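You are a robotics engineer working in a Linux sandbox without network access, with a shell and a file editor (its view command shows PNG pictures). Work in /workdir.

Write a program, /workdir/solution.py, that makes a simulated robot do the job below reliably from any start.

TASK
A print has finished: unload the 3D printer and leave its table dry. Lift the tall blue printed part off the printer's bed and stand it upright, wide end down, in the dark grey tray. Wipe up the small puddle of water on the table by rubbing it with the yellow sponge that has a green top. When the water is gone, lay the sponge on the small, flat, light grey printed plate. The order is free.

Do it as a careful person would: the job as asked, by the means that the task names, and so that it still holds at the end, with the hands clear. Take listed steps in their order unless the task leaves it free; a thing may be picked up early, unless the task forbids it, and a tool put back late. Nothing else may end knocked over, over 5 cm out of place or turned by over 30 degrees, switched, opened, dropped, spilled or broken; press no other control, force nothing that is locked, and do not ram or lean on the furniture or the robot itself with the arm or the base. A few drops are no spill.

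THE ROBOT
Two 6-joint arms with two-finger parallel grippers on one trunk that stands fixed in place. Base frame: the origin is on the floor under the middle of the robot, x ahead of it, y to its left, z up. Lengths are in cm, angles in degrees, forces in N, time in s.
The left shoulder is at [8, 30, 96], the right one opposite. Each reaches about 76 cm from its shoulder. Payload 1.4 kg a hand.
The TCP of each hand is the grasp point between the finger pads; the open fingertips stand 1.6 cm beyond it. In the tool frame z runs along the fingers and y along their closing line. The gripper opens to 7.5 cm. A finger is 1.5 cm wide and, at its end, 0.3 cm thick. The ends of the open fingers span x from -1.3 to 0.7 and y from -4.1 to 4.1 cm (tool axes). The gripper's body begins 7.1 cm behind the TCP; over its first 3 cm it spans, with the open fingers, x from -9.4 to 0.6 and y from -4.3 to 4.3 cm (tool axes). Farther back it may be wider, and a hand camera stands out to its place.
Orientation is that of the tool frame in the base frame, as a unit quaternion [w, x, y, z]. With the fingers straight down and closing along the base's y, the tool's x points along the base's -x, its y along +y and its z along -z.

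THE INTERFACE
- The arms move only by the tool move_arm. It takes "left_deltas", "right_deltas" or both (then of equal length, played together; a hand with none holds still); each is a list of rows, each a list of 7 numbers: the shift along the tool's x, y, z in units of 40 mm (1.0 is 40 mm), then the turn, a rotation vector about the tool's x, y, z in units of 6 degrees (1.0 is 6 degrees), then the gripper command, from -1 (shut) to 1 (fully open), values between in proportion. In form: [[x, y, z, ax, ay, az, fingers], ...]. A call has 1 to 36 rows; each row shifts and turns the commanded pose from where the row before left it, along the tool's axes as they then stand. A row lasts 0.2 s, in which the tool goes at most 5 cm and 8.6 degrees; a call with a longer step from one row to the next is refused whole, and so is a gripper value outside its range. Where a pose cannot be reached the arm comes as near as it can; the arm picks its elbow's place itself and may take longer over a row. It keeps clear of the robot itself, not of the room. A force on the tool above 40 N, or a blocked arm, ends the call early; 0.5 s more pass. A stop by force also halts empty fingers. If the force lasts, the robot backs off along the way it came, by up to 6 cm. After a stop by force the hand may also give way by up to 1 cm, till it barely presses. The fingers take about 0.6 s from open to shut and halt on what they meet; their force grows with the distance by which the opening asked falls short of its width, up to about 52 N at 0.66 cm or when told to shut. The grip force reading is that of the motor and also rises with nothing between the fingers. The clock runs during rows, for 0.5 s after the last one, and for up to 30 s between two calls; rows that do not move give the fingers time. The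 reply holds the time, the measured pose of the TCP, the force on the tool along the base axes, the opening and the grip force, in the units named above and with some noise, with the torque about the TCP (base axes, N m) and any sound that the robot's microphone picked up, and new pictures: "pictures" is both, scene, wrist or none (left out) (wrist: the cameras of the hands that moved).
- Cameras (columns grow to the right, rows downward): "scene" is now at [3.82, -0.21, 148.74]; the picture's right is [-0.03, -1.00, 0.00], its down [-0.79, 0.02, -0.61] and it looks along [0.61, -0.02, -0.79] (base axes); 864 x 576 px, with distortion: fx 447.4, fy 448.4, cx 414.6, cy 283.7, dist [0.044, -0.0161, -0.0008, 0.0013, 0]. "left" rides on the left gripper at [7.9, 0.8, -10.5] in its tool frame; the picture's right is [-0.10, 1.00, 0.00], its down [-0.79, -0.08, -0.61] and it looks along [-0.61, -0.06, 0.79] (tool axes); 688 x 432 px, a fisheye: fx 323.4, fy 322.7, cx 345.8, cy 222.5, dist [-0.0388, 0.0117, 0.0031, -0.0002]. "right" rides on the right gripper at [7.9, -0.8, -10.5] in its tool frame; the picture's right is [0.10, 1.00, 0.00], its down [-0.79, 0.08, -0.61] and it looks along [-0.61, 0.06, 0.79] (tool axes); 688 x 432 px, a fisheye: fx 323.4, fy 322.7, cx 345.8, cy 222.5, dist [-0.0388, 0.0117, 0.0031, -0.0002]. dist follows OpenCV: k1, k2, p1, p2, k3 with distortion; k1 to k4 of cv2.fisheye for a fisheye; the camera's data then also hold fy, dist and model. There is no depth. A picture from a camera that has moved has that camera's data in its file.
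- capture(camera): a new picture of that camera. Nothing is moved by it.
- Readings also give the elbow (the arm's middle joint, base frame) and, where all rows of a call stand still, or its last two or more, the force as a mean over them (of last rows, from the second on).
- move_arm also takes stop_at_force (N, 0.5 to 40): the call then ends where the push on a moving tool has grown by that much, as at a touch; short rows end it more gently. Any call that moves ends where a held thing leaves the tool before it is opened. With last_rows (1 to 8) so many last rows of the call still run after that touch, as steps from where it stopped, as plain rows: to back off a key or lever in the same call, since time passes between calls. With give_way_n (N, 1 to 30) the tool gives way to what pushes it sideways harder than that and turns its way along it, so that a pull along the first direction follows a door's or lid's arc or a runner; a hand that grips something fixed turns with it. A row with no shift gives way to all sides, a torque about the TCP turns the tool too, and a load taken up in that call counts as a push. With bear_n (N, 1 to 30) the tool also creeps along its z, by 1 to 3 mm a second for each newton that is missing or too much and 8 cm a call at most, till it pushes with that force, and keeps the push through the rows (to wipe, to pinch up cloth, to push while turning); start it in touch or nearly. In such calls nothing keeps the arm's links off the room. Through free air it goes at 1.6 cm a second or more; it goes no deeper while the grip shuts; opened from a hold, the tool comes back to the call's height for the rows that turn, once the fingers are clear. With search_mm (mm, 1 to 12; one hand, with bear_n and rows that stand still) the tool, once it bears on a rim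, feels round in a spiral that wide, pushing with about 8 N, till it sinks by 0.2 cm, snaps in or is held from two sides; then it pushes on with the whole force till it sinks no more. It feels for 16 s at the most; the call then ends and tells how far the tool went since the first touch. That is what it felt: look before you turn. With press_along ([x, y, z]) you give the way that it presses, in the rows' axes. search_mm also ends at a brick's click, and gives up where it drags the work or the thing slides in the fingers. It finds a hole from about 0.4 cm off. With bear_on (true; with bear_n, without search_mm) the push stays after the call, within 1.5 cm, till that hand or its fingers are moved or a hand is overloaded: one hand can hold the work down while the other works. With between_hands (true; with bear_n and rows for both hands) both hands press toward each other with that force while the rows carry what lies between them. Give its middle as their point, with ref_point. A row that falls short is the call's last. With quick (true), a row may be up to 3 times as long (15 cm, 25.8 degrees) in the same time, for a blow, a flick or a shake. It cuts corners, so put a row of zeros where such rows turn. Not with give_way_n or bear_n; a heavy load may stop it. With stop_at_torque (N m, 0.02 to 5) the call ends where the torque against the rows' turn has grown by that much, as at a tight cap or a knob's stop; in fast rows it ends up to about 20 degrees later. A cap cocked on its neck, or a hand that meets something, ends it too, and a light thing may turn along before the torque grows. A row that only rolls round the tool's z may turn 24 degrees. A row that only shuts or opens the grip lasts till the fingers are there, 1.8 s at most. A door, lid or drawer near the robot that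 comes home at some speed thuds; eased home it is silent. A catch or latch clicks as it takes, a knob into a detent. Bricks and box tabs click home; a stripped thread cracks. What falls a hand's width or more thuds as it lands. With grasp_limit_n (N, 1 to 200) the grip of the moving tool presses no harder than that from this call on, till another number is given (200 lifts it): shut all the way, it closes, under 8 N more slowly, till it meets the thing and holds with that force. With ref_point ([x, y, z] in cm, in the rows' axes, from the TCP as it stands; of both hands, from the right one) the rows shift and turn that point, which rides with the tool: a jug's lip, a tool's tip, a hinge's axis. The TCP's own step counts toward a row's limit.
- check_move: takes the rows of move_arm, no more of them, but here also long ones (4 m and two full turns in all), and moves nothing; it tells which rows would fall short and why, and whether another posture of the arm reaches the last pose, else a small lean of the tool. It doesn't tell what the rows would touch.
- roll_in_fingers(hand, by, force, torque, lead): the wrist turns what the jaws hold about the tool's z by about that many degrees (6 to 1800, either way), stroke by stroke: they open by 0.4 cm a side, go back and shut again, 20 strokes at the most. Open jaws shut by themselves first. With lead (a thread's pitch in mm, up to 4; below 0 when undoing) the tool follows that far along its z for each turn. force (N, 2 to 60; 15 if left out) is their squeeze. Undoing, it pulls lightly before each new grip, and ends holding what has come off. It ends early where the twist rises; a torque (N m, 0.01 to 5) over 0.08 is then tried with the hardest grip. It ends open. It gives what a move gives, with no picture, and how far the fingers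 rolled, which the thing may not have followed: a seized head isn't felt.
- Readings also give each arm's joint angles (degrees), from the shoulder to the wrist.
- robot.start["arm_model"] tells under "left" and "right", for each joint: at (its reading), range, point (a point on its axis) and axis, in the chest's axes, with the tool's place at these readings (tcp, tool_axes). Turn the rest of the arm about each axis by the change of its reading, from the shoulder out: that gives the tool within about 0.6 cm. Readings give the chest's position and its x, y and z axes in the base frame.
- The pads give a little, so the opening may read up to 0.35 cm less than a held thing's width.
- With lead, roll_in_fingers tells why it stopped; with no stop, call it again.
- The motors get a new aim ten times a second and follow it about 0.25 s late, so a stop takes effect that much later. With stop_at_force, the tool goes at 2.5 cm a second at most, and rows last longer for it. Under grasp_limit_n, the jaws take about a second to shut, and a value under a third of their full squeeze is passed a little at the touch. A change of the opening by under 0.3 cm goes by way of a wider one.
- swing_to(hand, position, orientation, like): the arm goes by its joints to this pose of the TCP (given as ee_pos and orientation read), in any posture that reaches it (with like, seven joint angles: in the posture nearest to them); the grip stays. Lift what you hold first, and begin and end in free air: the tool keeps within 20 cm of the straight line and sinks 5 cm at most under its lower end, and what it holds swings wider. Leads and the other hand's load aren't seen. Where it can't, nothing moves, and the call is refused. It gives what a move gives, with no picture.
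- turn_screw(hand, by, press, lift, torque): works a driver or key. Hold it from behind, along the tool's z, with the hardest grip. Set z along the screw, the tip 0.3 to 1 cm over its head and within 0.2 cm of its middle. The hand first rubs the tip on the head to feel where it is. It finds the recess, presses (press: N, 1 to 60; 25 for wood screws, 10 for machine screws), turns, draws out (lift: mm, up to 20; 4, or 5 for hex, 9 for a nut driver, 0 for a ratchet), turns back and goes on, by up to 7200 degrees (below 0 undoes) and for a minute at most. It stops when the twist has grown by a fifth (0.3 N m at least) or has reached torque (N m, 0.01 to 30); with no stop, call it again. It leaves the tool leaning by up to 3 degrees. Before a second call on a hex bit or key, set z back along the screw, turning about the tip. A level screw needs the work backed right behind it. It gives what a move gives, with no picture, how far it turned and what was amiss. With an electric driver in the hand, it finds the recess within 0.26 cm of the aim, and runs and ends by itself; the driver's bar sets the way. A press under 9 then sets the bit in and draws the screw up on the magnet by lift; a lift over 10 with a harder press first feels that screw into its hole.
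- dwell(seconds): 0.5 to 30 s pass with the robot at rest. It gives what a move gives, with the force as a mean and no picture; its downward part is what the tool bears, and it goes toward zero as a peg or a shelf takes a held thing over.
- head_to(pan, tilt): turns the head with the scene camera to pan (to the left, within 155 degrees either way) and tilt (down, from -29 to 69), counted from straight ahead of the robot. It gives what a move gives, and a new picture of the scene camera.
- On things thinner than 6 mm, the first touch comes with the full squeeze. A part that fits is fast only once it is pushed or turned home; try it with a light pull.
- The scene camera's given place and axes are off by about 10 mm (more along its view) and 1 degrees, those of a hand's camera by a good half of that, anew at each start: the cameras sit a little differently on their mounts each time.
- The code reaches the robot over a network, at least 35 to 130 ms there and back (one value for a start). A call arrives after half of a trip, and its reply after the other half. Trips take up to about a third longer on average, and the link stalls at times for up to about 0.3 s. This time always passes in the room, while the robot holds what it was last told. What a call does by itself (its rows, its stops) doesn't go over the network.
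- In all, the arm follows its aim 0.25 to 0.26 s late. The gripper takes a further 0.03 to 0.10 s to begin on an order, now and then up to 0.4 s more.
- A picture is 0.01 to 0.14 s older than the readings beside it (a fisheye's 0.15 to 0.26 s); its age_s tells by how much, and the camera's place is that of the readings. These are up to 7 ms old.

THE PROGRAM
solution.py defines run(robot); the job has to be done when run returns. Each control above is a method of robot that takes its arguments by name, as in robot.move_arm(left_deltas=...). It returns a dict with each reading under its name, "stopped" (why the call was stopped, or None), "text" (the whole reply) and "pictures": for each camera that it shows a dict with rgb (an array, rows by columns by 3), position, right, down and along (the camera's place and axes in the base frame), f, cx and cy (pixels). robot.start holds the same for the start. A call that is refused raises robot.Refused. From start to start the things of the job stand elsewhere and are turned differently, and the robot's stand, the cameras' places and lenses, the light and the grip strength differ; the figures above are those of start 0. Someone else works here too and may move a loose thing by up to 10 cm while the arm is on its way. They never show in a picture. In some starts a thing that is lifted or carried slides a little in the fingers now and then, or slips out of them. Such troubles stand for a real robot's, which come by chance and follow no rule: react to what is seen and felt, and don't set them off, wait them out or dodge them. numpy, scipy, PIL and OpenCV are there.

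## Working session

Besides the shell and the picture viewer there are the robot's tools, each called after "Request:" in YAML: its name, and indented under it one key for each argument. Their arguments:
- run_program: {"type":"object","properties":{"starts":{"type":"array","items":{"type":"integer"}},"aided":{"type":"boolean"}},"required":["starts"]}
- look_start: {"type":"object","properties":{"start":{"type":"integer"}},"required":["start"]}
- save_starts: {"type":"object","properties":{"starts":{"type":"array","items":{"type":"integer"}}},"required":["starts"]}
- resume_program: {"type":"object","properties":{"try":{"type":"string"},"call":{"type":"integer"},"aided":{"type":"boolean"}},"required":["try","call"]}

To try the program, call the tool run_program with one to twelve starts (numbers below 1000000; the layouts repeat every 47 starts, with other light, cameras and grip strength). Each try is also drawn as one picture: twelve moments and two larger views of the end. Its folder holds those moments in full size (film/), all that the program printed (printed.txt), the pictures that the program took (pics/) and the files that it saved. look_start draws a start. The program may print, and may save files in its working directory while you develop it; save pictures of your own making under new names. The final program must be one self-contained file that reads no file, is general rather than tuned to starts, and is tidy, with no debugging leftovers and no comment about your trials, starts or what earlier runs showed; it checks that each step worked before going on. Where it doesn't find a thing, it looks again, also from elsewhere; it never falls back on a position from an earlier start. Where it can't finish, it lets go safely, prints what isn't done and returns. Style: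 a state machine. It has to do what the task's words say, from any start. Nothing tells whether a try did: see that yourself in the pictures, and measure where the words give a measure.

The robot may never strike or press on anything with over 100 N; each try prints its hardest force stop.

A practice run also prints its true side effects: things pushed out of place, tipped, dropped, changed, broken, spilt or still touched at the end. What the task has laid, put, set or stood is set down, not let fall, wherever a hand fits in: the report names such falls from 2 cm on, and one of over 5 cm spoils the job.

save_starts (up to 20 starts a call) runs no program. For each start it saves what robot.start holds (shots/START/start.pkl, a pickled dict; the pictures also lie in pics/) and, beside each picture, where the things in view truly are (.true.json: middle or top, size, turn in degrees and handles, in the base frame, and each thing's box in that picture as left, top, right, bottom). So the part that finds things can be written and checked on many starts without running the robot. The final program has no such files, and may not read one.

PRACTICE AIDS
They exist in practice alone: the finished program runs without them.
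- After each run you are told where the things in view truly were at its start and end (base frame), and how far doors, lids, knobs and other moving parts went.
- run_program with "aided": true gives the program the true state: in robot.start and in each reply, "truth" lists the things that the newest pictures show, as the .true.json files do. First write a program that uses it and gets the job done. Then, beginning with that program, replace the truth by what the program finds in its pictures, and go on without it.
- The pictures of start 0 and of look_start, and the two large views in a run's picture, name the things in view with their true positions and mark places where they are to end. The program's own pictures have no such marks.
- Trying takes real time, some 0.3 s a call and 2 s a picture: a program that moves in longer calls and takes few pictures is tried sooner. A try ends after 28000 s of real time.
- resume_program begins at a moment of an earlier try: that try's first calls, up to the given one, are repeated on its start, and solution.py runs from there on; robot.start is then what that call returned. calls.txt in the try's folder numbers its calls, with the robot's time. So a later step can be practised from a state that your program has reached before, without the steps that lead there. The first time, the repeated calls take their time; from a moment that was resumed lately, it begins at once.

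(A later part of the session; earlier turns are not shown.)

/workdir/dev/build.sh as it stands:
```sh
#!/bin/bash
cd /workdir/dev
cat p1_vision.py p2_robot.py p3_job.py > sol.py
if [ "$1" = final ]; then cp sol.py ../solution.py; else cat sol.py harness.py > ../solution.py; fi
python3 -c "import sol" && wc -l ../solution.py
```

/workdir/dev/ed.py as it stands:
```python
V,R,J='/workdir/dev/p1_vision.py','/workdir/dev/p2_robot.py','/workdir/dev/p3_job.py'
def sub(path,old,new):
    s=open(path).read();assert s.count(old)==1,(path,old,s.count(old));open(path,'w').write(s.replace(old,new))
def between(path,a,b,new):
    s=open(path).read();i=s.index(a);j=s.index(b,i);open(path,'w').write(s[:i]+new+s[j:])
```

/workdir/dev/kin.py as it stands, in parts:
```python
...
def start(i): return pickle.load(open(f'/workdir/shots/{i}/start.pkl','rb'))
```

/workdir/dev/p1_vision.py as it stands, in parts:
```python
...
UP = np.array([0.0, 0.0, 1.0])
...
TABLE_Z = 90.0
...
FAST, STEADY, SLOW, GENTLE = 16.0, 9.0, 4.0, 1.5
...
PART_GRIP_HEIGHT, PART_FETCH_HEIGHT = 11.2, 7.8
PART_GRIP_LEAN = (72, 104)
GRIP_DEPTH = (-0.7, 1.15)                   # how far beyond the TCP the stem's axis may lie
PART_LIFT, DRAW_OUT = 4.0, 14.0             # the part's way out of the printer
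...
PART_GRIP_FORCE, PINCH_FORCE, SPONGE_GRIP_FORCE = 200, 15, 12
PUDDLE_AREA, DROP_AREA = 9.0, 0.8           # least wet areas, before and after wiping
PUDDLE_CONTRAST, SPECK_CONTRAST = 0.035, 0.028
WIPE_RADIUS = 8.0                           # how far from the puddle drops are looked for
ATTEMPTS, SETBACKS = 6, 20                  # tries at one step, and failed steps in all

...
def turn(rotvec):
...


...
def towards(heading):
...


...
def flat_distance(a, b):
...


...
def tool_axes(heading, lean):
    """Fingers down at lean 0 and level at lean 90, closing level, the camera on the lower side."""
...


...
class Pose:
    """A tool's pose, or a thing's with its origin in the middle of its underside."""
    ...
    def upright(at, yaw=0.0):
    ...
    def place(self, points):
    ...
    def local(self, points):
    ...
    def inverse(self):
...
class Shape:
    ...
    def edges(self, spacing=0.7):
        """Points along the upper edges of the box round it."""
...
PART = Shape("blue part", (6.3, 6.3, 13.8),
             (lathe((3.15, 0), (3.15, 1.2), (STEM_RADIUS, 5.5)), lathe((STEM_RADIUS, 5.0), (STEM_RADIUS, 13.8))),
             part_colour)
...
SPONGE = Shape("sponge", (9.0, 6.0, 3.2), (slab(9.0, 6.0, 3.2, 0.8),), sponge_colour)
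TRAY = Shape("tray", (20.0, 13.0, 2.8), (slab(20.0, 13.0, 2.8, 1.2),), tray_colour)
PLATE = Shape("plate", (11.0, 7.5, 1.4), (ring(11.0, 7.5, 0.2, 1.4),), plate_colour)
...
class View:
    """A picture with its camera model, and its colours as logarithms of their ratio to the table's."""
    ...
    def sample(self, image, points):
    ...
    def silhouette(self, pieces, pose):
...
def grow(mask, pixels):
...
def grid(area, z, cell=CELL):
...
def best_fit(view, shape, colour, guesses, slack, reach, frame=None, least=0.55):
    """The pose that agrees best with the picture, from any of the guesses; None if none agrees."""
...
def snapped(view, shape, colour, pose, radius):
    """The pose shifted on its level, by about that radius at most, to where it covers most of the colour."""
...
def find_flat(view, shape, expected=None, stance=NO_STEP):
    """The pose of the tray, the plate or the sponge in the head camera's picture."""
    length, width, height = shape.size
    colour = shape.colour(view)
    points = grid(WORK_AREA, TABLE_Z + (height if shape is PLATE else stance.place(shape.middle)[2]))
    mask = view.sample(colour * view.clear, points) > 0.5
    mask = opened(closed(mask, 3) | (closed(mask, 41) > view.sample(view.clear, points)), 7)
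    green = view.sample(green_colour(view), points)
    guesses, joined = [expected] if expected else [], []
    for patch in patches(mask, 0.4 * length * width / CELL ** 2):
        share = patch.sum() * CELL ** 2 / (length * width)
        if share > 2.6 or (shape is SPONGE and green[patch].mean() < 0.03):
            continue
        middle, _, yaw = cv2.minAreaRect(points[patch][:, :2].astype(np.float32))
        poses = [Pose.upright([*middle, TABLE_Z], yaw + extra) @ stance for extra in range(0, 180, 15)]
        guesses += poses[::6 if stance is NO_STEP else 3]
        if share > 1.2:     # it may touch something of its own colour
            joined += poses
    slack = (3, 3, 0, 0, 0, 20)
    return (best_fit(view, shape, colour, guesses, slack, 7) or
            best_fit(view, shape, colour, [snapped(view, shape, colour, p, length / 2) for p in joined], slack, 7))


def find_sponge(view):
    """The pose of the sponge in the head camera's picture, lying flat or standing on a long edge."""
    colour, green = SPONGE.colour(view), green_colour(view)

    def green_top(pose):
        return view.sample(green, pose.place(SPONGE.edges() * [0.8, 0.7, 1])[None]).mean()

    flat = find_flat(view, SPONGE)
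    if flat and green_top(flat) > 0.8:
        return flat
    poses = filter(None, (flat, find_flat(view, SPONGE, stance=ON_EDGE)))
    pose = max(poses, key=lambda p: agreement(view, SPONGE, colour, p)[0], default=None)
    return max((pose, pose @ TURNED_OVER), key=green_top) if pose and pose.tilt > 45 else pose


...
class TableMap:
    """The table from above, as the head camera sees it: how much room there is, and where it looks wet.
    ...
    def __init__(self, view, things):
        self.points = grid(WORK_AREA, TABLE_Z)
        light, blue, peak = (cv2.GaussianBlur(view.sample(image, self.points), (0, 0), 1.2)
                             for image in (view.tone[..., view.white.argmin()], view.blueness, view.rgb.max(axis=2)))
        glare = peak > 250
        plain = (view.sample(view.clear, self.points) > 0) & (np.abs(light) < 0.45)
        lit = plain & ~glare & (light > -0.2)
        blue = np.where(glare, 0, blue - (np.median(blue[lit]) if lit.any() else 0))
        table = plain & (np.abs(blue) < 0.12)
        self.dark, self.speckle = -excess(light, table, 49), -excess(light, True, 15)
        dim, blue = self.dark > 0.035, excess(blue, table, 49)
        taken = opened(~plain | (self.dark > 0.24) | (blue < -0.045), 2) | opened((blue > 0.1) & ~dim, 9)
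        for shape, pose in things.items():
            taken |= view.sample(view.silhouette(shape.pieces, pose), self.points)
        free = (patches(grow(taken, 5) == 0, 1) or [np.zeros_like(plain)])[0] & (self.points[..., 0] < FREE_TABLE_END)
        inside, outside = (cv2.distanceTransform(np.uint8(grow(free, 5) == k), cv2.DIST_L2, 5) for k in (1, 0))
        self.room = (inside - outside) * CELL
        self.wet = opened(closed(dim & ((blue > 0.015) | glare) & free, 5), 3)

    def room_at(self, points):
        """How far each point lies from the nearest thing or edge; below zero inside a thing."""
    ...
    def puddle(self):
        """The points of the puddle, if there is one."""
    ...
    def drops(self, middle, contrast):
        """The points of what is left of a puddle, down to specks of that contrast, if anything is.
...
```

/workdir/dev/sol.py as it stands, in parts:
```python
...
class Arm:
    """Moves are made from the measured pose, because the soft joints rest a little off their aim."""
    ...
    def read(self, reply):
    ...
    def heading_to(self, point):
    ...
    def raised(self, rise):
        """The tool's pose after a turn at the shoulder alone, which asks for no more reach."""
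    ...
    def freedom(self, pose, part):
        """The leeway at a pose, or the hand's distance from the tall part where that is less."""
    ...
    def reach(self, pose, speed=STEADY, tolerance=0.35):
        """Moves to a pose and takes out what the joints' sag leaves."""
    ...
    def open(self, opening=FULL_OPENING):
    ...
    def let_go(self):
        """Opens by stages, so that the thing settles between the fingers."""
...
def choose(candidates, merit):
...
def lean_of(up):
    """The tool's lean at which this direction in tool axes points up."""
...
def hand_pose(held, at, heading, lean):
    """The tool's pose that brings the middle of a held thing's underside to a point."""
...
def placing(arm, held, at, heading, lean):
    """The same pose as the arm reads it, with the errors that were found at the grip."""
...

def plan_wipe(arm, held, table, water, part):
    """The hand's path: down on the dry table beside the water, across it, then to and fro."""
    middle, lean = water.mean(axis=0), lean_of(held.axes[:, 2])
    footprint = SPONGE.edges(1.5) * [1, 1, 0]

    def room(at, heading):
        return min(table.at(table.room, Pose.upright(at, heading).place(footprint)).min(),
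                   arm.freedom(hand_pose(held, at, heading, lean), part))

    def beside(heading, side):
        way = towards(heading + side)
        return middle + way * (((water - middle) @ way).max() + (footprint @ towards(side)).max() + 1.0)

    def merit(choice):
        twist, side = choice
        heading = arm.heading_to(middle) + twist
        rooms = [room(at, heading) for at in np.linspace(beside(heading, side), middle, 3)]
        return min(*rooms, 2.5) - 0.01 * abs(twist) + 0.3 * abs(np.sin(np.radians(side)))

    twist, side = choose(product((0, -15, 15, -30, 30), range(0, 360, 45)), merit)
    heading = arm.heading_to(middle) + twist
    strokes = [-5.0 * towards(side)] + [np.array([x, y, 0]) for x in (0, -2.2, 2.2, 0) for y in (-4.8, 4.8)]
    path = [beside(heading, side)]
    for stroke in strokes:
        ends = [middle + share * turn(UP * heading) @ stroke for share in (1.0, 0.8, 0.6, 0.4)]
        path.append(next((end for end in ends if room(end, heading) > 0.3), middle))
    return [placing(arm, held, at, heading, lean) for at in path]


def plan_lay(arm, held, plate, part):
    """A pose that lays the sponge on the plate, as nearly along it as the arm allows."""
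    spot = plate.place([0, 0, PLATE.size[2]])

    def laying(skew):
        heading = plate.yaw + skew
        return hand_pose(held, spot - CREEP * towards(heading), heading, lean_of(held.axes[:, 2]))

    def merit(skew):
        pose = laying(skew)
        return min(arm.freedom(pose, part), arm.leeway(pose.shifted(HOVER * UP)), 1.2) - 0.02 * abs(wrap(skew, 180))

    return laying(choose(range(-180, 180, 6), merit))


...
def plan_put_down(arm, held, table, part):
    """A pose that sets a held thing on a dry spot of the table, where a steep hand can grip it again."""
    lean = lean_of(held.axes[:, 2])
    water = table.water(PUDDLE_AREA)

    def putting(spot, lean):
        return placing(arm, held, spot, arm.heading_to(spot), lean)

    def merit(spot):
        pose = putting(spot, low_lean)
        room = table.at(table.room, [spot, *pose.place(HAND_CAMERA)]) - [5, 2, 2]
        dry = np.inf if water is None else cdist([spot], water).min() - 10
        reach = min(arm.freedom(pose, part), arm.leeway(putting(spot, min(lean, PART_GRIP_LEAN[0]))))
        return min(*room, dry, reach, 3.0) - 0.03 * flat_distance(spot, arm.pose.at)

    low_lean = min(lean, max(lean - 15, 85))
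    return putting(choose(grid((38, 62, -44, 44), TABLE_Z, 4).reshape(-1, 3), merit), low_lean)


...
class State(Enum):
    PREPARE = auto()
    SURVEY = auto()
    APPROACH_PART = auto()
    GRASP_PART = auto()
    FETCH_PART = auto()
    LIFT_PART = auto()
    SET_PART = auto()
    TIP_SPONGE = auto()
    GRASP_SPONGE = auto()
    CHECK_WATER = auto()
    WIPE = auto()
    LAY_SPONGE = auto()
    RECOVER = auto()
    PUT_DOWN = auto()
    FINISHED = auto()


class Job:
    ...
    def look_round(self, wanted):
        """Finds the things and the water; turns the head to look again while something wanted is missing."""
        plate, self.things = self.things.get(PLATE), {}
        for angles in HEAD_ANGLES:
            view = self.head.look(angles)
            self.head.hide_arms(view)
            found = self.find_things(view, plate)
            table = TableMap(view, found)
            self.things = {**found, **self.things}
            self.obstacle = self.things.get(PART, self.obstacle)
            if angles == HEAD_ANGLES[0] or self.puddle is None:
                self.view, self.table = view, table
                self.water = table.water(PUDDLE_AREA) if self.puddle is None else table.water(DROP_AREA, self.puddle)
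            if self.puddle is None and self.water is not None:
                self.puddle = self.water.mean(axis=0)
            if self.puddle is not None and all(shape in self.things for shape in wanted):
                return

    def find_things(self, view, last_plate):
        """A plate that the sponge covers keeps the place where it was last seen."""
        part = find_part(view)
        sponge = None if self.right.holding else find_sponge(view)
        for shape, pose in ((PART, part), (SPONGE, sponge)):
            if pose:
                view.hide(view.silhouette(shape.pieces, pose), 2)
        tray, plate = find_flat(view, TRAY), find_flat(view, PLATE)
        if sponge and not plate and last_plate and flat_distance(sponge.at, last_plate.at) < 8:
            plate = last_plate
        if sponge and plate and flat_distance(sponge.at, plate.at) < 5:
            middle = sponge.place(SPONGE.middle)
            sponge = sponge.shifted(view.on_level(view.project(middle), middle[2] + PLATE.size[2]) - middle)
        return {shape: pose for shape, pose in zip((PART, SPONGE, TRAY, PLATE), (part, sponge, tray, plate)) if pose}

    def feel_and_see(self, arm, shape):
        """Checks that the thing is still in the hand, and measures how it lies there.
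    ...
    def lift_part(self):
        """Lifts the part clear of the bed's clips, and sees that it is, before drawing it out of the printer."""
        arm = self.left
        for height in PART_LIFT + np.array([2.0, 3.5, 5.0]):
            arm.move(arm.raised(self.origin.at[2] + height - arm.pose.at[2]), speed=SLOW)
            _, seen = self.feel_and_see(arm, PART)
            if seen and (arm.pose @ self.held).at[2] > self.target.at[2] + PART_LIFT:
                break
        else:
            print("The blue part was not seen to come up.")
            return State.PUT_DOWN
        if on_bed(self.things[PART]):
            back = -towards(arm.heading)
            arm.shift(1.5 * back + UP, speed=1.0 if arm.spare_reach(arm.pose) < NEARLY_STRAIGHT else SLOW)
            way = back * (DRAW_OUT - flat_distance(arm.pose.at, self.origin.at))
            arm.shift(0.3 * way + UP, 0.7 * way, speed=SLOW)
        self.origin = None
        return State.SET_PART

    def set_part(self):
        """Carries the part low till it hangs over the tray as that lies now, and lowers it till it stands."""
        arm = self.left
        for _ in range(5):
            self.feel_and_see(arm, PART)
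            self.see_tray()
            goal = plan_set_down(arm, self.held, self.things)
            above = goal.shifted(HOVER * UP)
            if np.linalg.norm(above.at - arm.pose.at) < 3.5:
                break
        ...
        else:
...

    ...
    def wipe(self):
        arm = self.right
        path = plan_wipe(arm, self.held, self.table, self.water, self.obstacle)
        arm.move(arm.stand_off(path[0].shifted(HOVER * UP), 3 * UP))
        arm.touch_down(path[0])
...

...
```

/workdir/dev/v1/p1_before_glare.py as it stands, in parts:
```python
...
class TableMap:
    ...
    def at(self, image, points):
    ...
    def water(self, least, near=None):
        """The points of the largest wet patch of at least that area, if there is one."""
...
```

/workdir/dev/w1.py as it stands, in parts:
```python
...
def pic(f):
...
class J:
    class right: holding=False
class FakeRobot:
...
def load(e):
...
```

```bash
cd /workdir/dev; python3 - <<'E'
from ed import *
between(V,"    slack = (3, 3, 0, 0, 0, 20)\n","\n\ndef find_sponge",'''
    def fit(poses):
        return best_fit(view, shape, colour, poses, (3, 3, 0, 0, 0, 20), 7, least=0.63 if shape is PLATE else 0.55)

    return fit(guesses) or fit([snapped(view, shape, colour, pose, length / 2) for pose in joined])
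''')
sub(V,"""PUDDLE_AREA, DROP_AREA = 9.0, 0.8           # least wet areas, before and after wiping
PUDDLE_CONTRAST, SPECK_CONTRAST = 0.035, 0.028
WIPE_RADIUS = 8.0                           # how far from the puddle drops are looked for
""","""PUDDLE_AREA, DROP_AREA = 9.0, 2.0           # least wet areas, before and after wiping
WET_CONTRAST, SPECK_CONTRAST = 0.035, 0.025  # how much darker than the table these are, and smaller specks
WIPE_RADIUS = 8.0                           # how far from the puddle's middle drops are looked for
WIPE_MARGINS = (0.3, -0.3, -0.9)            # how far the sponge keeps from things, wipe by wipe
FARTHEST_MOVE = 14.0                        # how far a loose thing may lie from where it was last seen
""")
s=open(V).read().replace("PUDDLE_CONTRAST","WET_CONTRAST").replace("self.dark > 0.035","self.dark > WET_CONTRAST");open(V,'w').write(s)
between(J,"def plan_wipe(","def plan_lay(",'''def plan_wipe(arm, held, table, water, part, margin):
    """The hand's path: down on the dry table beside the water, across it, then to and fro.

    Where a thing is in the way, a stroke ends at the nearest spot that keeps the margin from it.
    """
    middle, lean = water.mean(axis=0), lean_of(held.axes[:, 2])
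    footprint = SPONGE.edges(1.5) * [1, 1, 0]

    def room(at, heading):
        return min(table.room_at(Pose.upright(at, heading).place(footprint)).min() - margin,
                   arm.freedom(hand_pose(held, at, heading, lean), part) - 0.3)

    def beside(heading, side):
        way = towards(heading + side)
        return middle + way * (((water - middle) @ way).max() + (footprint @ towards(side)).max() + 1.0)

    def merit(choice):
        twist, side = choice
        heading = arm.heading_to(middle) + twist
        rooms = [min(room(at, heading), 2.2) for at in np.linspace(beside(heading, side), middle, 3)]
        return np.dot(rooms, [1.0, 0.2, 0.6]) - 0.01 * abs(twist) + 0.3 * abs(np.sin(np.radians(side)))

    def passable(start, end):
        return all(room(at, heading) > 0 for at in np.linspace(end, start, 4, endpoint=False))

    twist, side = choose(product((0, -15, 15, -30, 30), range(0, 360, 45)), merit)
    heading = arm.heading_to(middle) + twist
    strokes = [-5.0 * towards(side)] + [np.array([x, y, 0]) for x in (0, -2.2, 2.2, 0) for y in (-4.8, 4.8)]
    detours = sorted(grid((-7, 7.5, -7, 7.5), 0, 0.5).reshape(-1, 3), key=np.linalg.norm)
    path = [beside(heading, side)]
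    for stroke in strokes:
        ends = middle + turn(UP * heading) @ stroke + detours
        path.append(next((end for end in ends if passable(path[-1], end)), path[-1]))
    return [placing(arm, held, at, heading, lean) for at in path]


''')
sub(J,"    water = table.water(PUDDLE_AREA)\n","    water = table.puddle()\n")
sub(J,"room = table.at(table.room, [spot,","room = table.room_at([spot,")
sub(J,"""                self.water = table.water(PUDDLE_AREA) if self.puddle is None else table.water(DROP_AREA, self.puddle)
""","""                self.water = table.puddle() if self.puddle is None else table.drops(self.puddle, contrast)
""")
sub(J,'''        """Finds the things and the water; turns the head to look again while something wanted is missing."""
''','''        """Finds the things and the water; turns the head to look again while something wanted is missing.

        The faintest specks count only while the sponge is in the hand.
        """
        contrast = SPECK_CONTRAST * (1 if self.right.holding else 2)
''')
sub(J,"""        if sponge and not plate and last_plate and flat_distance(sponge.at, last_plate.at) < 8:
            plate = last_plate
""","""        covered = sponge and last_plate and flat_distance(sponge.at, last_plate.at) < 8
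        if covered and not (plate and flat_distance(plate.at, last_plate.at) < FARTHEST_MOVE):
            plate = last_plate
""")
sub(J,"""        path = plan_wipe(arm, self.held, self.table, self.water, self.obstacle)
""","""        margin = WIPE_MARGINS[min(self.visits[State.WIPE], len(WIPE_MARGINS)) - 1]
        path = plan_wipe(arm, self.held, self.table, self.water, self.obstacle, margin)
""")
E
./build.sh; cat > w18.py <<'E'
"""wipe plans on first pictures of runs: coverage and time"""
from w1 import *
import time
E=[e for e in pickle.load(open('w1.pkl','rb')) if e['kind']=='run'][::2]
st=pickle.load(open('/workdir/shots/0/start.pkl','rb'));arm=Arm(FakeRobot(st),'right')
rows=[]
for e in E:
    if e['key'][:3] in('012','013','014'): continue
    v,th=load(e);w=TableMap(v,th).puddle()
    # without the sponge: fill its place with table colour
    m=grow(v.silhouette(SPONGE.pieces,th[SPONGE]),12);p=pic(e['file']);p['rgb']=cv2.inpaint(p['rgb'],m,5,cv2.INPAINT_TELEA);v=View(p);del th[SPONGE]
    T=TableMap(v,th);part=Pose.upright(th[TRAY].at)
    ax=tool_axes(0,33);held=Pose(-np.array([0,0,2.6])@ax,ax.T)
    t=time.process_time();path=plan_wipe(arm,held,T,w,part,0.3);t=time.process_time()-t
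    S=[p@held for p in path];dense=[Pose(a.at+(b.at-a.at)*k,a.axes) for a,b in zip(S,S[1:]) for k in np.linspace(0,1,12)]
    depth=np.max([np.min([4.5,3]-np.abs(s.local(w)[:,:2]),axis=1) for s in dense],axis=0)
    rows.append((depth.min(),e['key'],t,S,v,w,T))
rows.sort(key=lambda r:r[0]);print([(r[1][:-4],round(r[0],1),round(r[2],1)) for r in rows[:14]],max(r[2] for r in rows))
ims=[]
for d,k,t,S,v,w,T in rows[:10]:
    m=w.mean(0);P=grid((m[0]-16,m[0]+16,m[1]-16,m[1]+16),TABLE_Z,.1);im=np.ascontiguousarray(v.sample(v.rgb,P).astype('uint8')[::-1,::-1])
    px=lambda q:np.int32((m[:2]+16-q[...,:2])[...,::-1]*10)
    for i,s in enumerate(S): cv2.polylines(im,[px(s.place(SPONGE.edges()))],True,(255,0,0) if i==0 else (0,120,0),1)
    cv2.polylines(im,[px(np.array([s.at for s in S]))],False,(0,0,255),1);cv2.putText(im,k[:-4],(2,14),0,.5,(255,0,0),1);ims.append(im[:320,:320])
Image.fromarray(np.vstack([np.hstack(ims[i:i+5]) for i in (0,5)])).save('z.jpg',quality=88)
E
python3 w18.py | sed 's/np.float64//g'
```

```text
1541 ../solution.py
[('024_start406060', (1.3), 0.2), ('023_start406060', (1.4), 0.3), ('023_start132381', (1.9), 0.1), ('020_start54', (2.6), 0.0), ('023_start355011', (2.6), 0.0), ('015_start32', (2.6), 0.0), ('023_start22809', (2.6), 0.0), ('023_start658831', (2.6), 0.0), ('015_start20', (2.6), 0.0), ('021_start55', (2.6), 0.0), ('019_start52', (2.6), 0.0), ('015_start34', (2.6), 0.0), ('018_start41', (2.6), 0.0), ('023_start256075', (2.6), 0.0)] 0.2900677129999991
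```

View /workdir/dev/z.jpg

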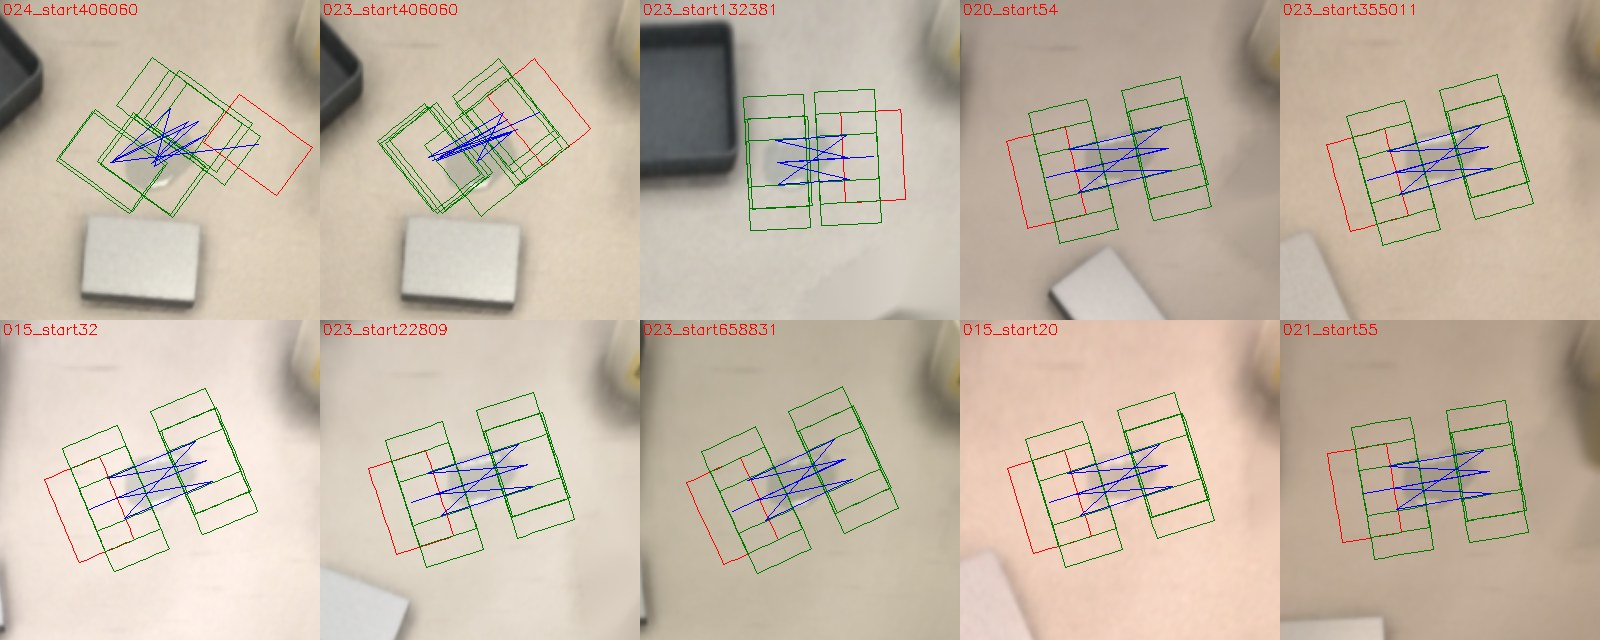

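```bash
cd /workdir/runs; for r in 016_start20 019_start48 020_start48 020_start54 024_start489463 015_start32; do echo "##### $r"; awk '/== GRASP_PART/{p=1} /== GRASP_SPONGE/{p=0} p' $r/trace.txt | grep -E "^==|held at|failed|INJECT|stopped|left the|thud|MOVED" | cut -c1-150 | tr '\n' ';' | sed 's/  */ /g; s/== /\n/g' | grep -vE "^(SURVEY|APPROACH|RECOVER)" ; echo; done
```

```text
##### 016_start20

GRASP_PART; held at [11.33 0.47 -2.74] lean 107.7;
LIFT_PART; #28 t=47.6 l n=7 d=5.2 at=[ 80.22 28.81 116.42] hd=-1 lean=109.5 w=0.0 F=[-1.7, 0.9, -0.3] stopped in row 7 (left hand): the held thing left the t;LIFT_PART failed: the left arm stopped: stopped in row 7 (left hand): the held thing left the tool; the commanded pose is now the measured one;
GRASP_PART; held at [11.35 0.59 -2.07] lean 102.1;
LIFT_PART; held at [11.41 0.22 -2.21] lean 102.3;
SET_PART; held at [11.18 0.06 -1.85] lean 103.1;

##### 019_start48

GRASP_PART; held at [11.56 -0.45 -1.12] lean 96.3;
LIFT_PART; held at [12.87 -0.18 -2.59] lean 101.0;
SET_PART; held at [13.08 -0.08 -2.58] lean 101.6;

##### 020_start48

GRASP_PART; held at [11.3 -0.3 -1.23] lean 97.0;
LIFT_PART; held at [12.03 -0.13 -1.25] lean 95.4;INJECT put down;
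PUT_DOWN; held at [12.03 -0.13 -1.25] lean 95.4;
GRASP_PART; held at [11.39 -0.5 2.66] lean 76.0;
LIFT_PART; held at [11.05 -0.22 3.16] lean 73.0;
SET_PART; held at [11.37 -0.05 3.32] lean 71.4;

##### 020_start54

GRASP_PART; held at [11.1 0.22 0.39] lean 88.4;
LIFT_PART; held at [14.01 0.05 0.31] lean 87.3;INJECT put down;
PUT_DOWN; held at [14.01 0.05 0.31] lean 87.3;
GRASP_PART; held at [11.4 0.3 2.56] lean 77.1;
LIFT_PART; held at [13.42 0.28 2.59] lean 77.8;
SET_PART; held at [13.72 0.28 2.53] lean 77.3;

##### 024_start489463

GRASP_PART; held at [11.18 0.48 0.93] lean 86.1;
LIFT_PART; held at [13.3 0.14 1.09] lean 86.5;
SET_PART; held at [13.55 0.15 1. ] lean 87.2;

##### 015_start32

GRASP_PART; held at [11.43 0.4 0.61] lean 85.5;
LIFT_PART; #24 t=38.8 l n=6 d=4.8 at=[ 73.74 33.59 118.53] hd=3 lean=92.5 w=0.0 F=[-7.3, -0.6, -4.4] stopped in row 6 (left hand): the held thing left the to;LIFT_PART failed: the left arm stopped: stopped in row 6 (left hand): the held thing left the tool; the commanded pose is now the measured one;
GRASP_PART; held at [11.23 0.15 0.31] lean 87.8;
LIFT_PART; held at [11.28 0.14 0.16] lean 88.3;
SET_PART; held at [10.86 0.13 0.07] lean 90.8;
```

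```bash
cd /workdir/runs; cat 023_start489463/printed.txt; sed -n 28,50p 023_start489463/calls.txt | tr '\n' ';'; echo; awk '/== GRASP_PART/{p=1} /== SURVEY/{p=0} p' 024_start489463/trace.txt | cut -c1-190 | head -36
```

```text
LIFT_PART failed: the left arm stopped: stopped in row 1 (left hand): the held thing left the tool; the commanded pose is now the measured one
Not done: the blue part does not stand in the tray.
28 45.4 s move_arm;29 47.4 s move_arm;30 50.2 s move_arm;31 52.5 s move_arm;32 53.6 s head_to;33 55.6 s head_to;34 57.9 s head_to;35 59.9 s head_to;36 63.8 s move_arm;37 64.6 s move_arm;38 66.9 s move_arm;39 67.7 s move_arm;40 68.4 s move_arm;41 69.7 s move_arm;42 70.4 s move_arm;43 71.2 s move_arm;44 71.9 s move_arm;45 72.7 s move_arm;46 73.4 s move_arm;47 74.8 s move_arm;48 79.7 s move_arm;49 81.1 s move_arm;50 81.8 s move_arm;
== GRASP_PART
  #19 t=30.8 l n=10 d=2.9 at=[ 76.57  34.04 108.86] hd=3 lean=84.6 w=7.49 F=[-4.7, -0.9, -0.7]  
  #20 t=31.6 l n=1 d=0.0 at=[ 76.57  34.03 108.87] hd=3 lean=84.8 w=7.49 F=[-6.7, -0.8, -1.8] PIC 
    fit blue part hand: mid [ 76.62  34.31 104.54] yaw 0 tilt [1.4 1.3] agr 0.90/1.00 truth [76.0, 33.9, 105.8] -90.0 0
  #21 t=34.4 l n=8 d=0.0 at=[ 76.56  34.06 108.88] hd=3 lean=84.8 w=3.12 F=[-1.3, -0.7, 1.2]  
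    held at [11.18  0.48  0.93] lean 86.1
== LIFT_PART
  #22 t=36.5 l n=8 d=6.1 at=[ 75.7   34.08 111.98] hd=3 lean=86.8 w=3.08 F=[5.7, -0.2, -0.7]  
  #23 t=37.3 l n=1 d=0.0 at=[ 75.71  34.07 111.98] hd=3 lean=86.8 w=3.08 F=[5.1, 0.0, -0.8] PIC 
    fit blue part hand: mid [ 76.05  34.14 105.9 ] yaw 0 tilt [0.5 0.6] agr 0.93/0.74 truth [75.5, 33.7, 106.5] -95.0 1
  #24 t=39.1 l n=6 d=4.5 at=[ 74.41  34.06 116.16] hd=3 lean=90.4 w=3.08 F=[9.5, 0.3, 1.3]  
  #25 t=39.9 l n=1 d=0.0 at=[ 74.42  34.07 116.14] hd=3 lean=90.3 w=3.08 F=[5.9, -0.3, 0.4] PIC 
    fit blue part hand: mid [ 75.12  34.17 109.73] yaw 0 tilt [ 0.8 -3.8] agr 0.93/0.75 truth [74.6, 33.7, 110.7] -95.0 4
  #26 t=41.3 l n=3 d=1.8 at=[ 72.77  33.97 117.37] hd=3 lean=90.3 w=3.08 F=[1.8, 0.3, 0.5]  
  #27 t=44.6 l n=14 d=10.3 at=[ 62.64  33.36 118.28] hd=3 lean=90.6 w=3.08 F=[8.6, -0.4, 3.7]  
    held at [13.3   0.14  1.09] lean 86.5
== SET_PART
  #28 t=45.4 l n=1 d=0.0 at=[ 62.65  33.37 118.25] hd=3 lean=90.6 w=3.08 F=[6.7, -0.1, 0.8] PIC 
    fit blue part hand: mid [ 63.36  33.46 111.43] yaw 0 tilt [ 0.5 -3.9] agr 0.92/0.77 truth [62.8, 33.1, 113.0] -95.0 5
  #29 t=46.5 head_to {'pan': 0, 'tilt': 47}
    fit foot of the blue part head: mid [ 61.64  32.04 106.41] yaw 0 tilt [ 0.5 -3.9] agr 0.76/0.69 truth [62.8, 33.1, 113.0] -95.0 5
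    fit tray head: mid [60.29 26.98 91.4 ] yaw 72 tilt [-0.  0.] agr 0.81/1.00 truth [58.6, 26.1, 91.4] -108.0 0
  #30 t=48.6 l n=5 d=8.4 at=[ 62.54  33.39 110.97] hd=3 lean=91.6 w=3.08 F=[-1.5, -0.4, 0.4]  
  #31 t=50.1 l n=5 d=7.3 at=[ 59.88  27.43 108.38] hd=-12 lean=85.7 w=3.08 F=[7.2, 0.0, -0.8]  
  #32 t=50.9 l n=1 d=0.0 at=[ 59.86  27.34 108.32] hd=-13 lean=85.5 w=3.08 F=[3.7, 0.8, -1.6] PIC 
    fit blue part hand: mid [ 60.01  27.35 101.63] yaw -16 tilt [0.9 1.5] agr 0.92/0.77 truth [59.6, 27.2, 103.0] -110.0 1
  #33 t=52.0 head_to {'pan': 0, 'tilt': 47}
    fit foot of the blue part head: mid [60.8  27.81 96.59] yaw -16 tilt [0.9 1.5] agr 0.92/0.61 truth [59.6, 27.2, 103.0] -110.0 1
    fit tray head: mid [59.47 26.78 91.4 ] yaw 73 tilt [-0.  0.] agr 0.80/0.66 truth [58.6, 26.1, 91.4] -108.0 0
    touch_down to [ 58.63  26.83 102.73]
  #34 t=53.4 l n=2 d=1.4 at=[ 58.77  26.91 108.89] hd=-13 lean=86.1 w=3.08 F=[3.9, -1.0, -0.5]  
  #35 t=54.8 l n=4 d=3.0 at=[ 58.26  26.69 106.49] hd=-14 lean=86.0 w=3.04 F=[0.7, 0.1, 1.7]  
  #36 t=55.5 l n=1 d=0.6 at=[ 58.36  26.74 105.88] hd=-14 lean=85.9 w=3.04 F=[0.3, 1.2, 1.1]  
  #37 t=56.3 l n=1 d=0.6 at=[ 58.34  26.78 105.25] hd=-13 lean=85.9 w=3.04 F=[-3.3, -0.5, 1.8]  
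  #38 t=57.0 l n=1 d=0.6 at=[ 58.45  26.76 104.74] hd=-14 lean=85.9 w=3.04 F=[0.4, -0.6, 1.4]  
  #39 t=57.8 l n=1 d=0.6 at=[ 58.44  26.79 104.11] hd=-13 lean=85.9 w=3.04 F=[0.1, 0.6, 1.5]  
```

```bash
cd /workdir/dev; python3 - <<'E'
from ed import *
sub(J,"    LIFT_PART = auto()\n","    LIFT_PART = auto()\n    REGRIP_PART = auto()\n")
sub(J,"""            _, seen = self.feel_and_see(arm, PART)
            if seen and (arm.pose @ self.held)""","""            _, seen = self.feel_and_see(arm, PART)
            if seen and self.held.inverse().at[2] > PART_LOOSE_HEIGHT and self.visits[State.REGRIP_PART] < 3:
                return State.REGRIP_PART
            if seen and (arm.pose @ self.held)""")
sub(J,"    def set_part(self):",'''    def regrip_part(self):
        """Stands a part that has slid down in the fingers back where it was, to grip it anew."""
        arm = self.left
        arm.reach(arm.raised(self.target.at[2] - (arm.pose @ self.held).at[2]), GENTLE, 0.5)
        arm.let_go()
        return State.GRASP_PART

    def set_part(self):''')
sub(V,"PART_GRIP_LEAN = (72, 104)\n","PART_LOOSE_HEIGHT = 12.8                    # gripped higher than this, the part is held by too little of it\nPART_GRIP_LEAN = (72, 104)\n")
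E
./build.sh
```

```text
1552 ../solution.py
```

Request:
run_program:
  starts: [54,489463,406060,774174,132381,3061]
  aided: true

```text
start 54: the program ran to its end; ended at 163 s after 109 calls; force stops 0; side effects: none; picture: runs/031_start54/film.png
truly, at the start (base frame, cm): blue printed part middle [76.0, 23.9, 105.8], turned -90.0 degrees; finished parts tray middle [58.4, 7.3, 91.4], turned 76.0 degrees; sponge middle [48.6, -37.0, 91.6]; grey printed plate middle [35.8, -19.0, 90.7], turned 37.0 degrees; hex key middle [60.0, 34.0, 90.2], turned -78.0 degrees; pliers middle [42.2, 59.9, 90.8], turned -90.0 degrees; printed test cube middle [63.5, 51.0, 91.0], turned 21.0 degrees; scrap tub middle [63.0, -37.0, 93.5], turned -90.0 degrees; bed cleaner spray trigger middle [60.5, -66.7, 108.0], turned to -0.0 degrees (shut 0.0, open 20.0); bed cleaner spray middle [62.0, -64.0, 101.2], turned 60.0 degrees; printed gear middle [60.0, 60.0, 90.8], turned -90.0 degrees
truly, at the end (base frame, cm): blue printed part middle [58.6, 7.3, 97.3], turned -114.0 degrees; finished parts tray middle [58.4, 7.3, 91.4], turned 76.0 degrees; sponge middle [36.5, -18.4, 93.0]; grey printed plate middle [35.9, -18.9, 90.7], turned 37.0 degrees; pliers middle [42.2, 59.9, 90.8], turned -90.0 degrees; bed cleaner spray trigger middle [60.5, -66.7, 108.0], turned to -0.0 degrees (shut 0.0, open 20.0); bed cleaner spray middle [62.0, -64.0, 101.2], turned 60.0 degrees; printed gear middle [60.0, 60.0, 90.8], turned -90.0 degrees
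truly, parts that move: bed cleaner spray trigger turns from 0 (shut) to 20 (open) degrees: -0 at the start, -0 to -0 on the way, -0 at the end; print bed slides from 0 (shut) to 170 (open) mm: 170 at the start, 170 to 170 on the way, 170 at the end; head cable chain slides from 0 (shut) to 55 (open) mm: 0 at the start, 0 to 0 on the way, 0 at the end; print key slides from 0 (shut) to 3 (open) mm: -0 at the start, -0 to -0 on the way, -0 at the end; heat key slides from 0 (shut) to 3 (open) mm: -0 at the start, -0 to -0 on the way, -0 at the end; bed key slides from 0 (shut) to 3 (open) mm: -0 at the start, -0 to -0 on the way, -0 at the end; printer gantry slides from 0 (shut) to 168 (open) mm: 0 at the start, 0 to 0.1 on the way, 0.1 at the end; printer power switch turns from -14 (shut) to 14 (open) degrees: 14 at the start, 14 to 14 on the way, 14 at the end
blue p [ 0.  -0.2  5.9] 0; sponge [0.8 0.  2.3] ; part-ok sponge-ok 
The job is done.

start 489463: the program ran to its end; ended at 161 s after 103 calls; force stops 0; side effects: none; picture: runs/031_start489463/film.png
truly, at the start (base frame, cm): blue printed part middle [76.0, 33.9, 105.8], turned -90.0 degrees; finished parts tray middle [58.6, 26.1, 91.4], turned -108.0 degrees; sponge middle [48.4, -37.6, 91.6]; grey printed plate middle [40.4, 3.0, 90.7], turned -174.0 degrees; hex key middle [60.0, 44.0, 90.2], turned -78.0 degrees; bed cleaner spray trigger middle [60.5, -56.7, 108.0], turned to -0.0 degrees (shut 0.0, open 20.0); bed cleaner spray middle [62.0, -54.0, 101.2], turned 60.0 degrees; pliers middle [42.2, 69.9, 90.8], turned -90.0 degrees; heat key middle [70.4, 9.3, 103.0], slid to -0.0 (shut 0.0, open 0.3)
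truly, at the end (base frame, cm): blue printed part middle [59.1, 26.5, 97.3], turned -107.0 degrees; finished parts tray middle [58.6, 26.1, 91.4], turned -108.0 degrees; sponge middle [40.7, 3.6, 93.0]; grey printed plate middle [40.5, 3.1, 90.7], turned -174.0 degrees; pliers middle [42.2, 69.9, 90.8], turned -90.0 degrees; bed cleaner spray trigger middle [60.5, -56.7, 108.0], turned to -0.0 degrees (shut 0.0, open 20.0); bed cleaner spray middle [62.0, -54.0, 101.2], turned 60.0 degrees; hex key middle [60.0, 44.0, 90.2], turned -78.0 degrees; printed gear middle [60.0, 70.0, 90.8], turned -90.0 degrees
truly, parts that move: bed cleaner spray trigger turns from 0 (shut) to 20 (open) degrees: -0 at the start, -0 to -0 on the way, -0 at the end; heat key slides from 0 (shut) to 3 (open) mm: -0 at the start, -0 to -0 on the way, -0 at the end; print key slides from 0 (shut) to 3 (open) mm: -0 at the start, -0 to -0 on the way, -0 at the end; bed key slides from 0 (shut) to 3 (open) mm: -0 at the start, -0 to -0 on the way, -0 at the end; printer power switch turns from -14 (shut) to 14 (open) degrees: 14 at the start, 14 to 14 on the way, 14 at the end; print bed slides from 0 (shut) to 170 (open) mm: 170 at the start, 170 to 170 on the way, 170 at the end; head cable chain slides from 0 (shut) to 55 (open) mm: 0 at the start, 0 to 0 on the way, 0 at the end; stop key slides from 0 (shut) to 3 (open) mm: -0 at the start, -0 to -0 on the way, -0 at the end
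blue p [-0.5  0.4  5.9] 0; sponge [-0.3 -0.5  2.3] ; part-ok sponge-ok 
The job is done.

start 406060: the program ran to its end; ended at 176 s after 110 calls; force stops 0; side effects: none; picture: runs/031_start406060/film.png
truly, at the start (base frame, cm): blue printed part middle [76.0, 33.9, 105.8], turned -90.0 degrees; finished parts tray middle [56.6, 12.7, 91.4], turned 132.0 degrees; sponge middle [49.7, -31.1, 91.6]; grey printed plate middle [41.6, -7.9, 90.7], turned 85.0 degrees; hex key middle [60.0, 44.0, 90.2], turned -78.0 degrees; bed cleaner spray trigger middle [60.5, -56.7, 108.0], turned to -0.0 degrees (shut 0.0, open 20.0); bed cleaner spray middle [62.0, -54.0, 101.2], turned 60.0 degrees; pliers middle [42.2, 69.9, 90.8], turned -90.0 degrees; scrap tub middle [63.0, -27.0, 93.5], turned -90.0 degrees; heat key middle [70.4, 9.3, 103.0], slid to -0.0 (shut 0.0, open 0.3); print key middle [70.4, 9.3, 106.1], slid to -0.0 (shut 0.0, open 0.3); bed key middle [70.4, 9.3, 99.9], slid to -0.0 (shut 0.0, open 0.3)
truly, at the end (base frame, cm): blue printed part middle [56.0, 14.0, 97.3], turned -132.0 degrees; finished parts tray middle [56.6, 12.7, 91.4], turned 132.0 degrees; sponge middle [42.2, -8.2, 93.0]; grey printed plate middle [41.6, -7.9, 90.7], turned 85.0 degrees; pliers middle [42.2, 69.9, 90.8], turned -90.0 degrees; bed cleaner spray trigger middle [60.5, -56.7, 108.0], turned to -0.0 degrees (shut 0.0, open 20.0); bed cleaner spray middle [62.0, -54.0, 101.2], turned 60.0 degrees; hex key middle [60.0, 44.0, 90.2], turned -78.0 degrees; printed gear middle [60.0, 70.0, 90.8], turned -90.0 degrees; printed test cube middle [63.5, 61.0, 91.0], turned 21.0 degrees
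truly, parts that move: bed cleaner spray trigger turns from 0 (shut) to 20 (open) degrees: -0 at the start, -0 to -0 on the way, -0 at the end; heat key slides from 0 (shut) to 3 (open) mm: -0 at the start, -0 to -0 on the way, -0 at the end; print key slides from 0 (shut) to 3 (open) mm: -0 at the start, -0 to -0 on the way, -0 at the end; bed key slides from 0 (shut) to 3 (open) mm: -0 at the start, -0 to -0 on the way, -0 at the end; printer power switch turns from -14 (shut) to 14 (open) degrees: 14 at the start, 14 to 14 on the way, 14 at the end; print bed slides from 0 (shut) to 170 (open) mm: 170 at the start, 170 to 170 on the way, 170 at the end; head cable chain slides from 0 (shut) to 55 (open) mm: 0 at the start, 0 to 0 on the way, 0 at the end; printer gantry slides from 0 (shut) to 168 (open) mm: 0 at the start, 0 to 0.1 on the way, 0.1 at the end
blue p [ 1.4 -0.4  5.9] 0; sponge [-0.2 -0.6  2.3] ; part-ok sponge-ok 
The job is done.

start 774174: the program ran to its end; ended at 186 s after 117 calls; force stops 0; side effects: none; picture: runs/031_start774174/film.png
truly, at the start (base frame, cm): blue printed part middle [81.0, 28.9, 105.8], turned -90.0 degrees; finished parts tray middle [64.4, 3.6, 91.4], turned -77.0 degrees; sponge middle [45.2, -20.7, 91.6]; grey printed plate middle [42.3, -0.6, 90.7], turned 140.0 degrees; hex key middle [65.0, 39.0, 90.2], turned -78.0 degrees; scrap tub middle [68.0, -32.0, 93.5], turned -90.0 degrees; pliers middle [47.2, 64.9, 90.8], turned -90.0 degrees
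truly, at the end (base frame, cm): blue printed part middle [64.2, 6.3, 97.3], turned -106.0 degrees; finished parts tray middle [64.2, 4.9, 91.4], turned -81.0 degrees; sponge middle [42.4, -0.5, 93.0]; grey printed plate middle [42.3, -0.6, 90.7], turned 140.0 degrees; pliers middle [47.2, 64.9, 90.8], turned -90.0 degrees
truly, parts that move: bed cleaner spray trigger turns from 0 (shut) to 20 (open) degrees: -0 at the start, -0 to -0 on the way, -0 at the end; print bed slides from 0 (shut) to 170 (open) mm: 170 at the start, 170 to 170 on the way, 170 at the end; head cable chain slides from 0 (shut) to 55 (open) mm: 0 at the start, 0 to 0 on the way, 0 at the end; print key slides from 0 (shut) to 3 (open) mm: -0 at the start, -0 to -0 on the way, -0 at the end; heat key slides from 0 (shut) to 3 (open) mm: -0 at the start, -0 to -0 on the way, -0 at the end; bed key slides from 0 (shut) to 3 (open) mm: -0 at the start, -0 to -0 on the way, -0 at the end; printer gantry slides from 0 (shut) to 168 (open) mm: 0 at the start, 0 to 0.1 on the way, 0.1 at the end; printer power switch turns from -14 (shut) to 14 (open) degrees: 14 at the start, 14 to 14 on the way, 14 at the end
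blue p [-1.4  0.2  5.9] 0; sponge [-0.  -0.1  2.3] ; part-ok sponge-ok 
The job is done.

start 132381: the program ran to its end; ended at 168 s after 102 calls; force stops 0; side effects: none; picture: runs/031_start132381/film.png
truly, at the start (base frame, cm): blue printed part middle [76.0, 28.9, 105.8], turned -90.0 degrees; finished parts tray middle [56.3, 1.5, 91.4], turned -87.0 degrees; sponge middle [35.4, -23.1, 91.6]; grey printed plate middle [37.2, 9.6, 90.7], turned 71.0 degrees; hex key middle [60.0, 39.0, 90.2], turned -78.0 degrees; pliers middle [42.2, 64.9, 90.8], turned -90.0 degrees; bed cleaner spray trigger middle [60.5, -61.7, 108.0], turned to -0.0 degrees (shut 0.0, open 20.0); bed cleaner spray middle [62.0, -59.0, 101.2], turned 60.0 degrees; scrap tub middle [63.0, -32.0, 93.5], turned -90.0 degrees; printed test cube middle [63.5, 56.0, 91.0], turned 21.0 degrees
truly, at the end (base frame, cm): blue printed part middle [57.5, 1.6, 97.3], turned -119.0 degrees; finished parts tray middle [56.3, 1.5, 91.4], turned -87.0 degrees; sponge middle [37.2, 9.5, 93.0]; grey printed plate middle [37.3, 9.7, 90.7], turned 71.0 degrees; pliers middle [42.2, 64.9, 90.8], turned -90.0 degrees; bed cleaner spray trigger middle [60.5, -61.7, 108.0], turned to -0.0 degrees (shut 0.0, open 20.0); bed cleaner spray middle [62.0, -59.0, 101.2], turned 60.0 degrees; printed gear middle [60.0, 65.0, 90.8], turned -90.0 degrees
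truly, parts that move: bed cleaner spray trigger turns from 0 (shut) to 20 (open) degrees: -0 at the start, -0 to -0 on the way, -0 at the end; print bed slides from 0 (shut) to 170 (open) mm: 170 at the start, 170 to 170 on the way, 170 at the end; head cable chain slides from 0 (shut) to 55 (open) mm: 0 at the start, 0 to 0 on the way, 0 at the end; print key slides from 0 (shut) to 3 (open) mm: -0 at the start, -0 to -0 on the way, -0 at the end; heat key slides from 0 (shut) to 3 (open) mm: -0 at the start, -0 to -0 on the way, -0 at the end; printer gantry slides from 0 (shut) to 168 (open) mm: 0 at the start, 0 to 0.1 on the way, 0.1 at the end; bed key slides from 0 (shut) to 3 (open) mm: -0 at the start, -0 to -0 on the way, -0 at the end; printer power switch turns from -14 (shut) to 14 (open) degrees: 14 at the start, 14 to 14 on the way, 14 at the end
blue p [-0.   1.2  5.9] 0; sponge [-0.2  0.   2.3] ; part-ok sponge-ok 
The job is done.

start 3061: the program ran to its end; ended at 190 s after 118 calls; force stops 0; side effects: none; picture: runs/031_start3061/film.png
truly, at the start (base frame, cm): blue printed part middle [81.0, 28.9, 105.8], turned -90.0 degrees; finished parts tray middle [65.7, 7.6, 91.4], turned 96.0 degrees; sponge middle [53.0, -31.7, 91.6]; grey printed plate middle [43.9, -2.3, 90.7], turned 82.0 degrees; hex key middle [65.0, 39.0, 90.2], turned -78.0 degrees; scrap tub middle [68.0, -32.0, 93.5], turned -90.0 degrees; pliers middle [47.2, 64.9, 90.8], turned -90.0 degrees
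truly, at the end (base frame, cm): blue printed part middle [65.1, 7.8, 97.3], turned -90.0 degrees; finished parts tray middle [65.7, 7.6, 91.4], turned 96.0 degrees; sponge middle [44.1, -2.0, 93.0]; grey printed plate middle [43.9, -2.3, 90.7], turned 82.0 degrees; pliers middle [47.2, 64.9, 90.8], turned -90.0 degrees; bed cleaner spray trigger middle [65.5, -61.7, 108.0], turned to -0.0 degrees (shut 0.0, open 20.0)
truly, parts that move: bed cleaner spray trigger turns from 0 (shut) to 20 (open) degrees: -0 at the start, -0 to -0 on the way, -0 at the end; print bed slides from 0 (shut) to 170 (open) mm: 170 at the start, 170 to 170 on the way, 170 at the end; head cable chain slides from 0 (shut) to 55 (open) mm: 0 at the start, 0 to 0 on the way, 0 at the end; print key slides from 0 (shut) to 3 (open) mm: -0 at the start, -0 to -0 on the way, -0 at the end; heat key slides from 0 (shut) to 3 (open) mm: -0 at the start, -0 to -0 on the way, -0 at the end; bed key slides from 0 (shut) to 3 (open) mm: -0 at the start, -0 to -0 on the way, -0 at the end; printer power switch turns from -14 (shut) to 14 (open) degrees: 14 at the start, 14 to 14 on the way, 14 at the end; printer gantry slides from 0 (shut) to 168 (open) mm: 0 at the start, 0 to 0.1 on the way, 0.1 at the end
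blue p [0.3 0.6 5.9] 0; sponge [ 0.3 -0.2  2.3] ; part-ok sponge-ok 
The job is done.
```

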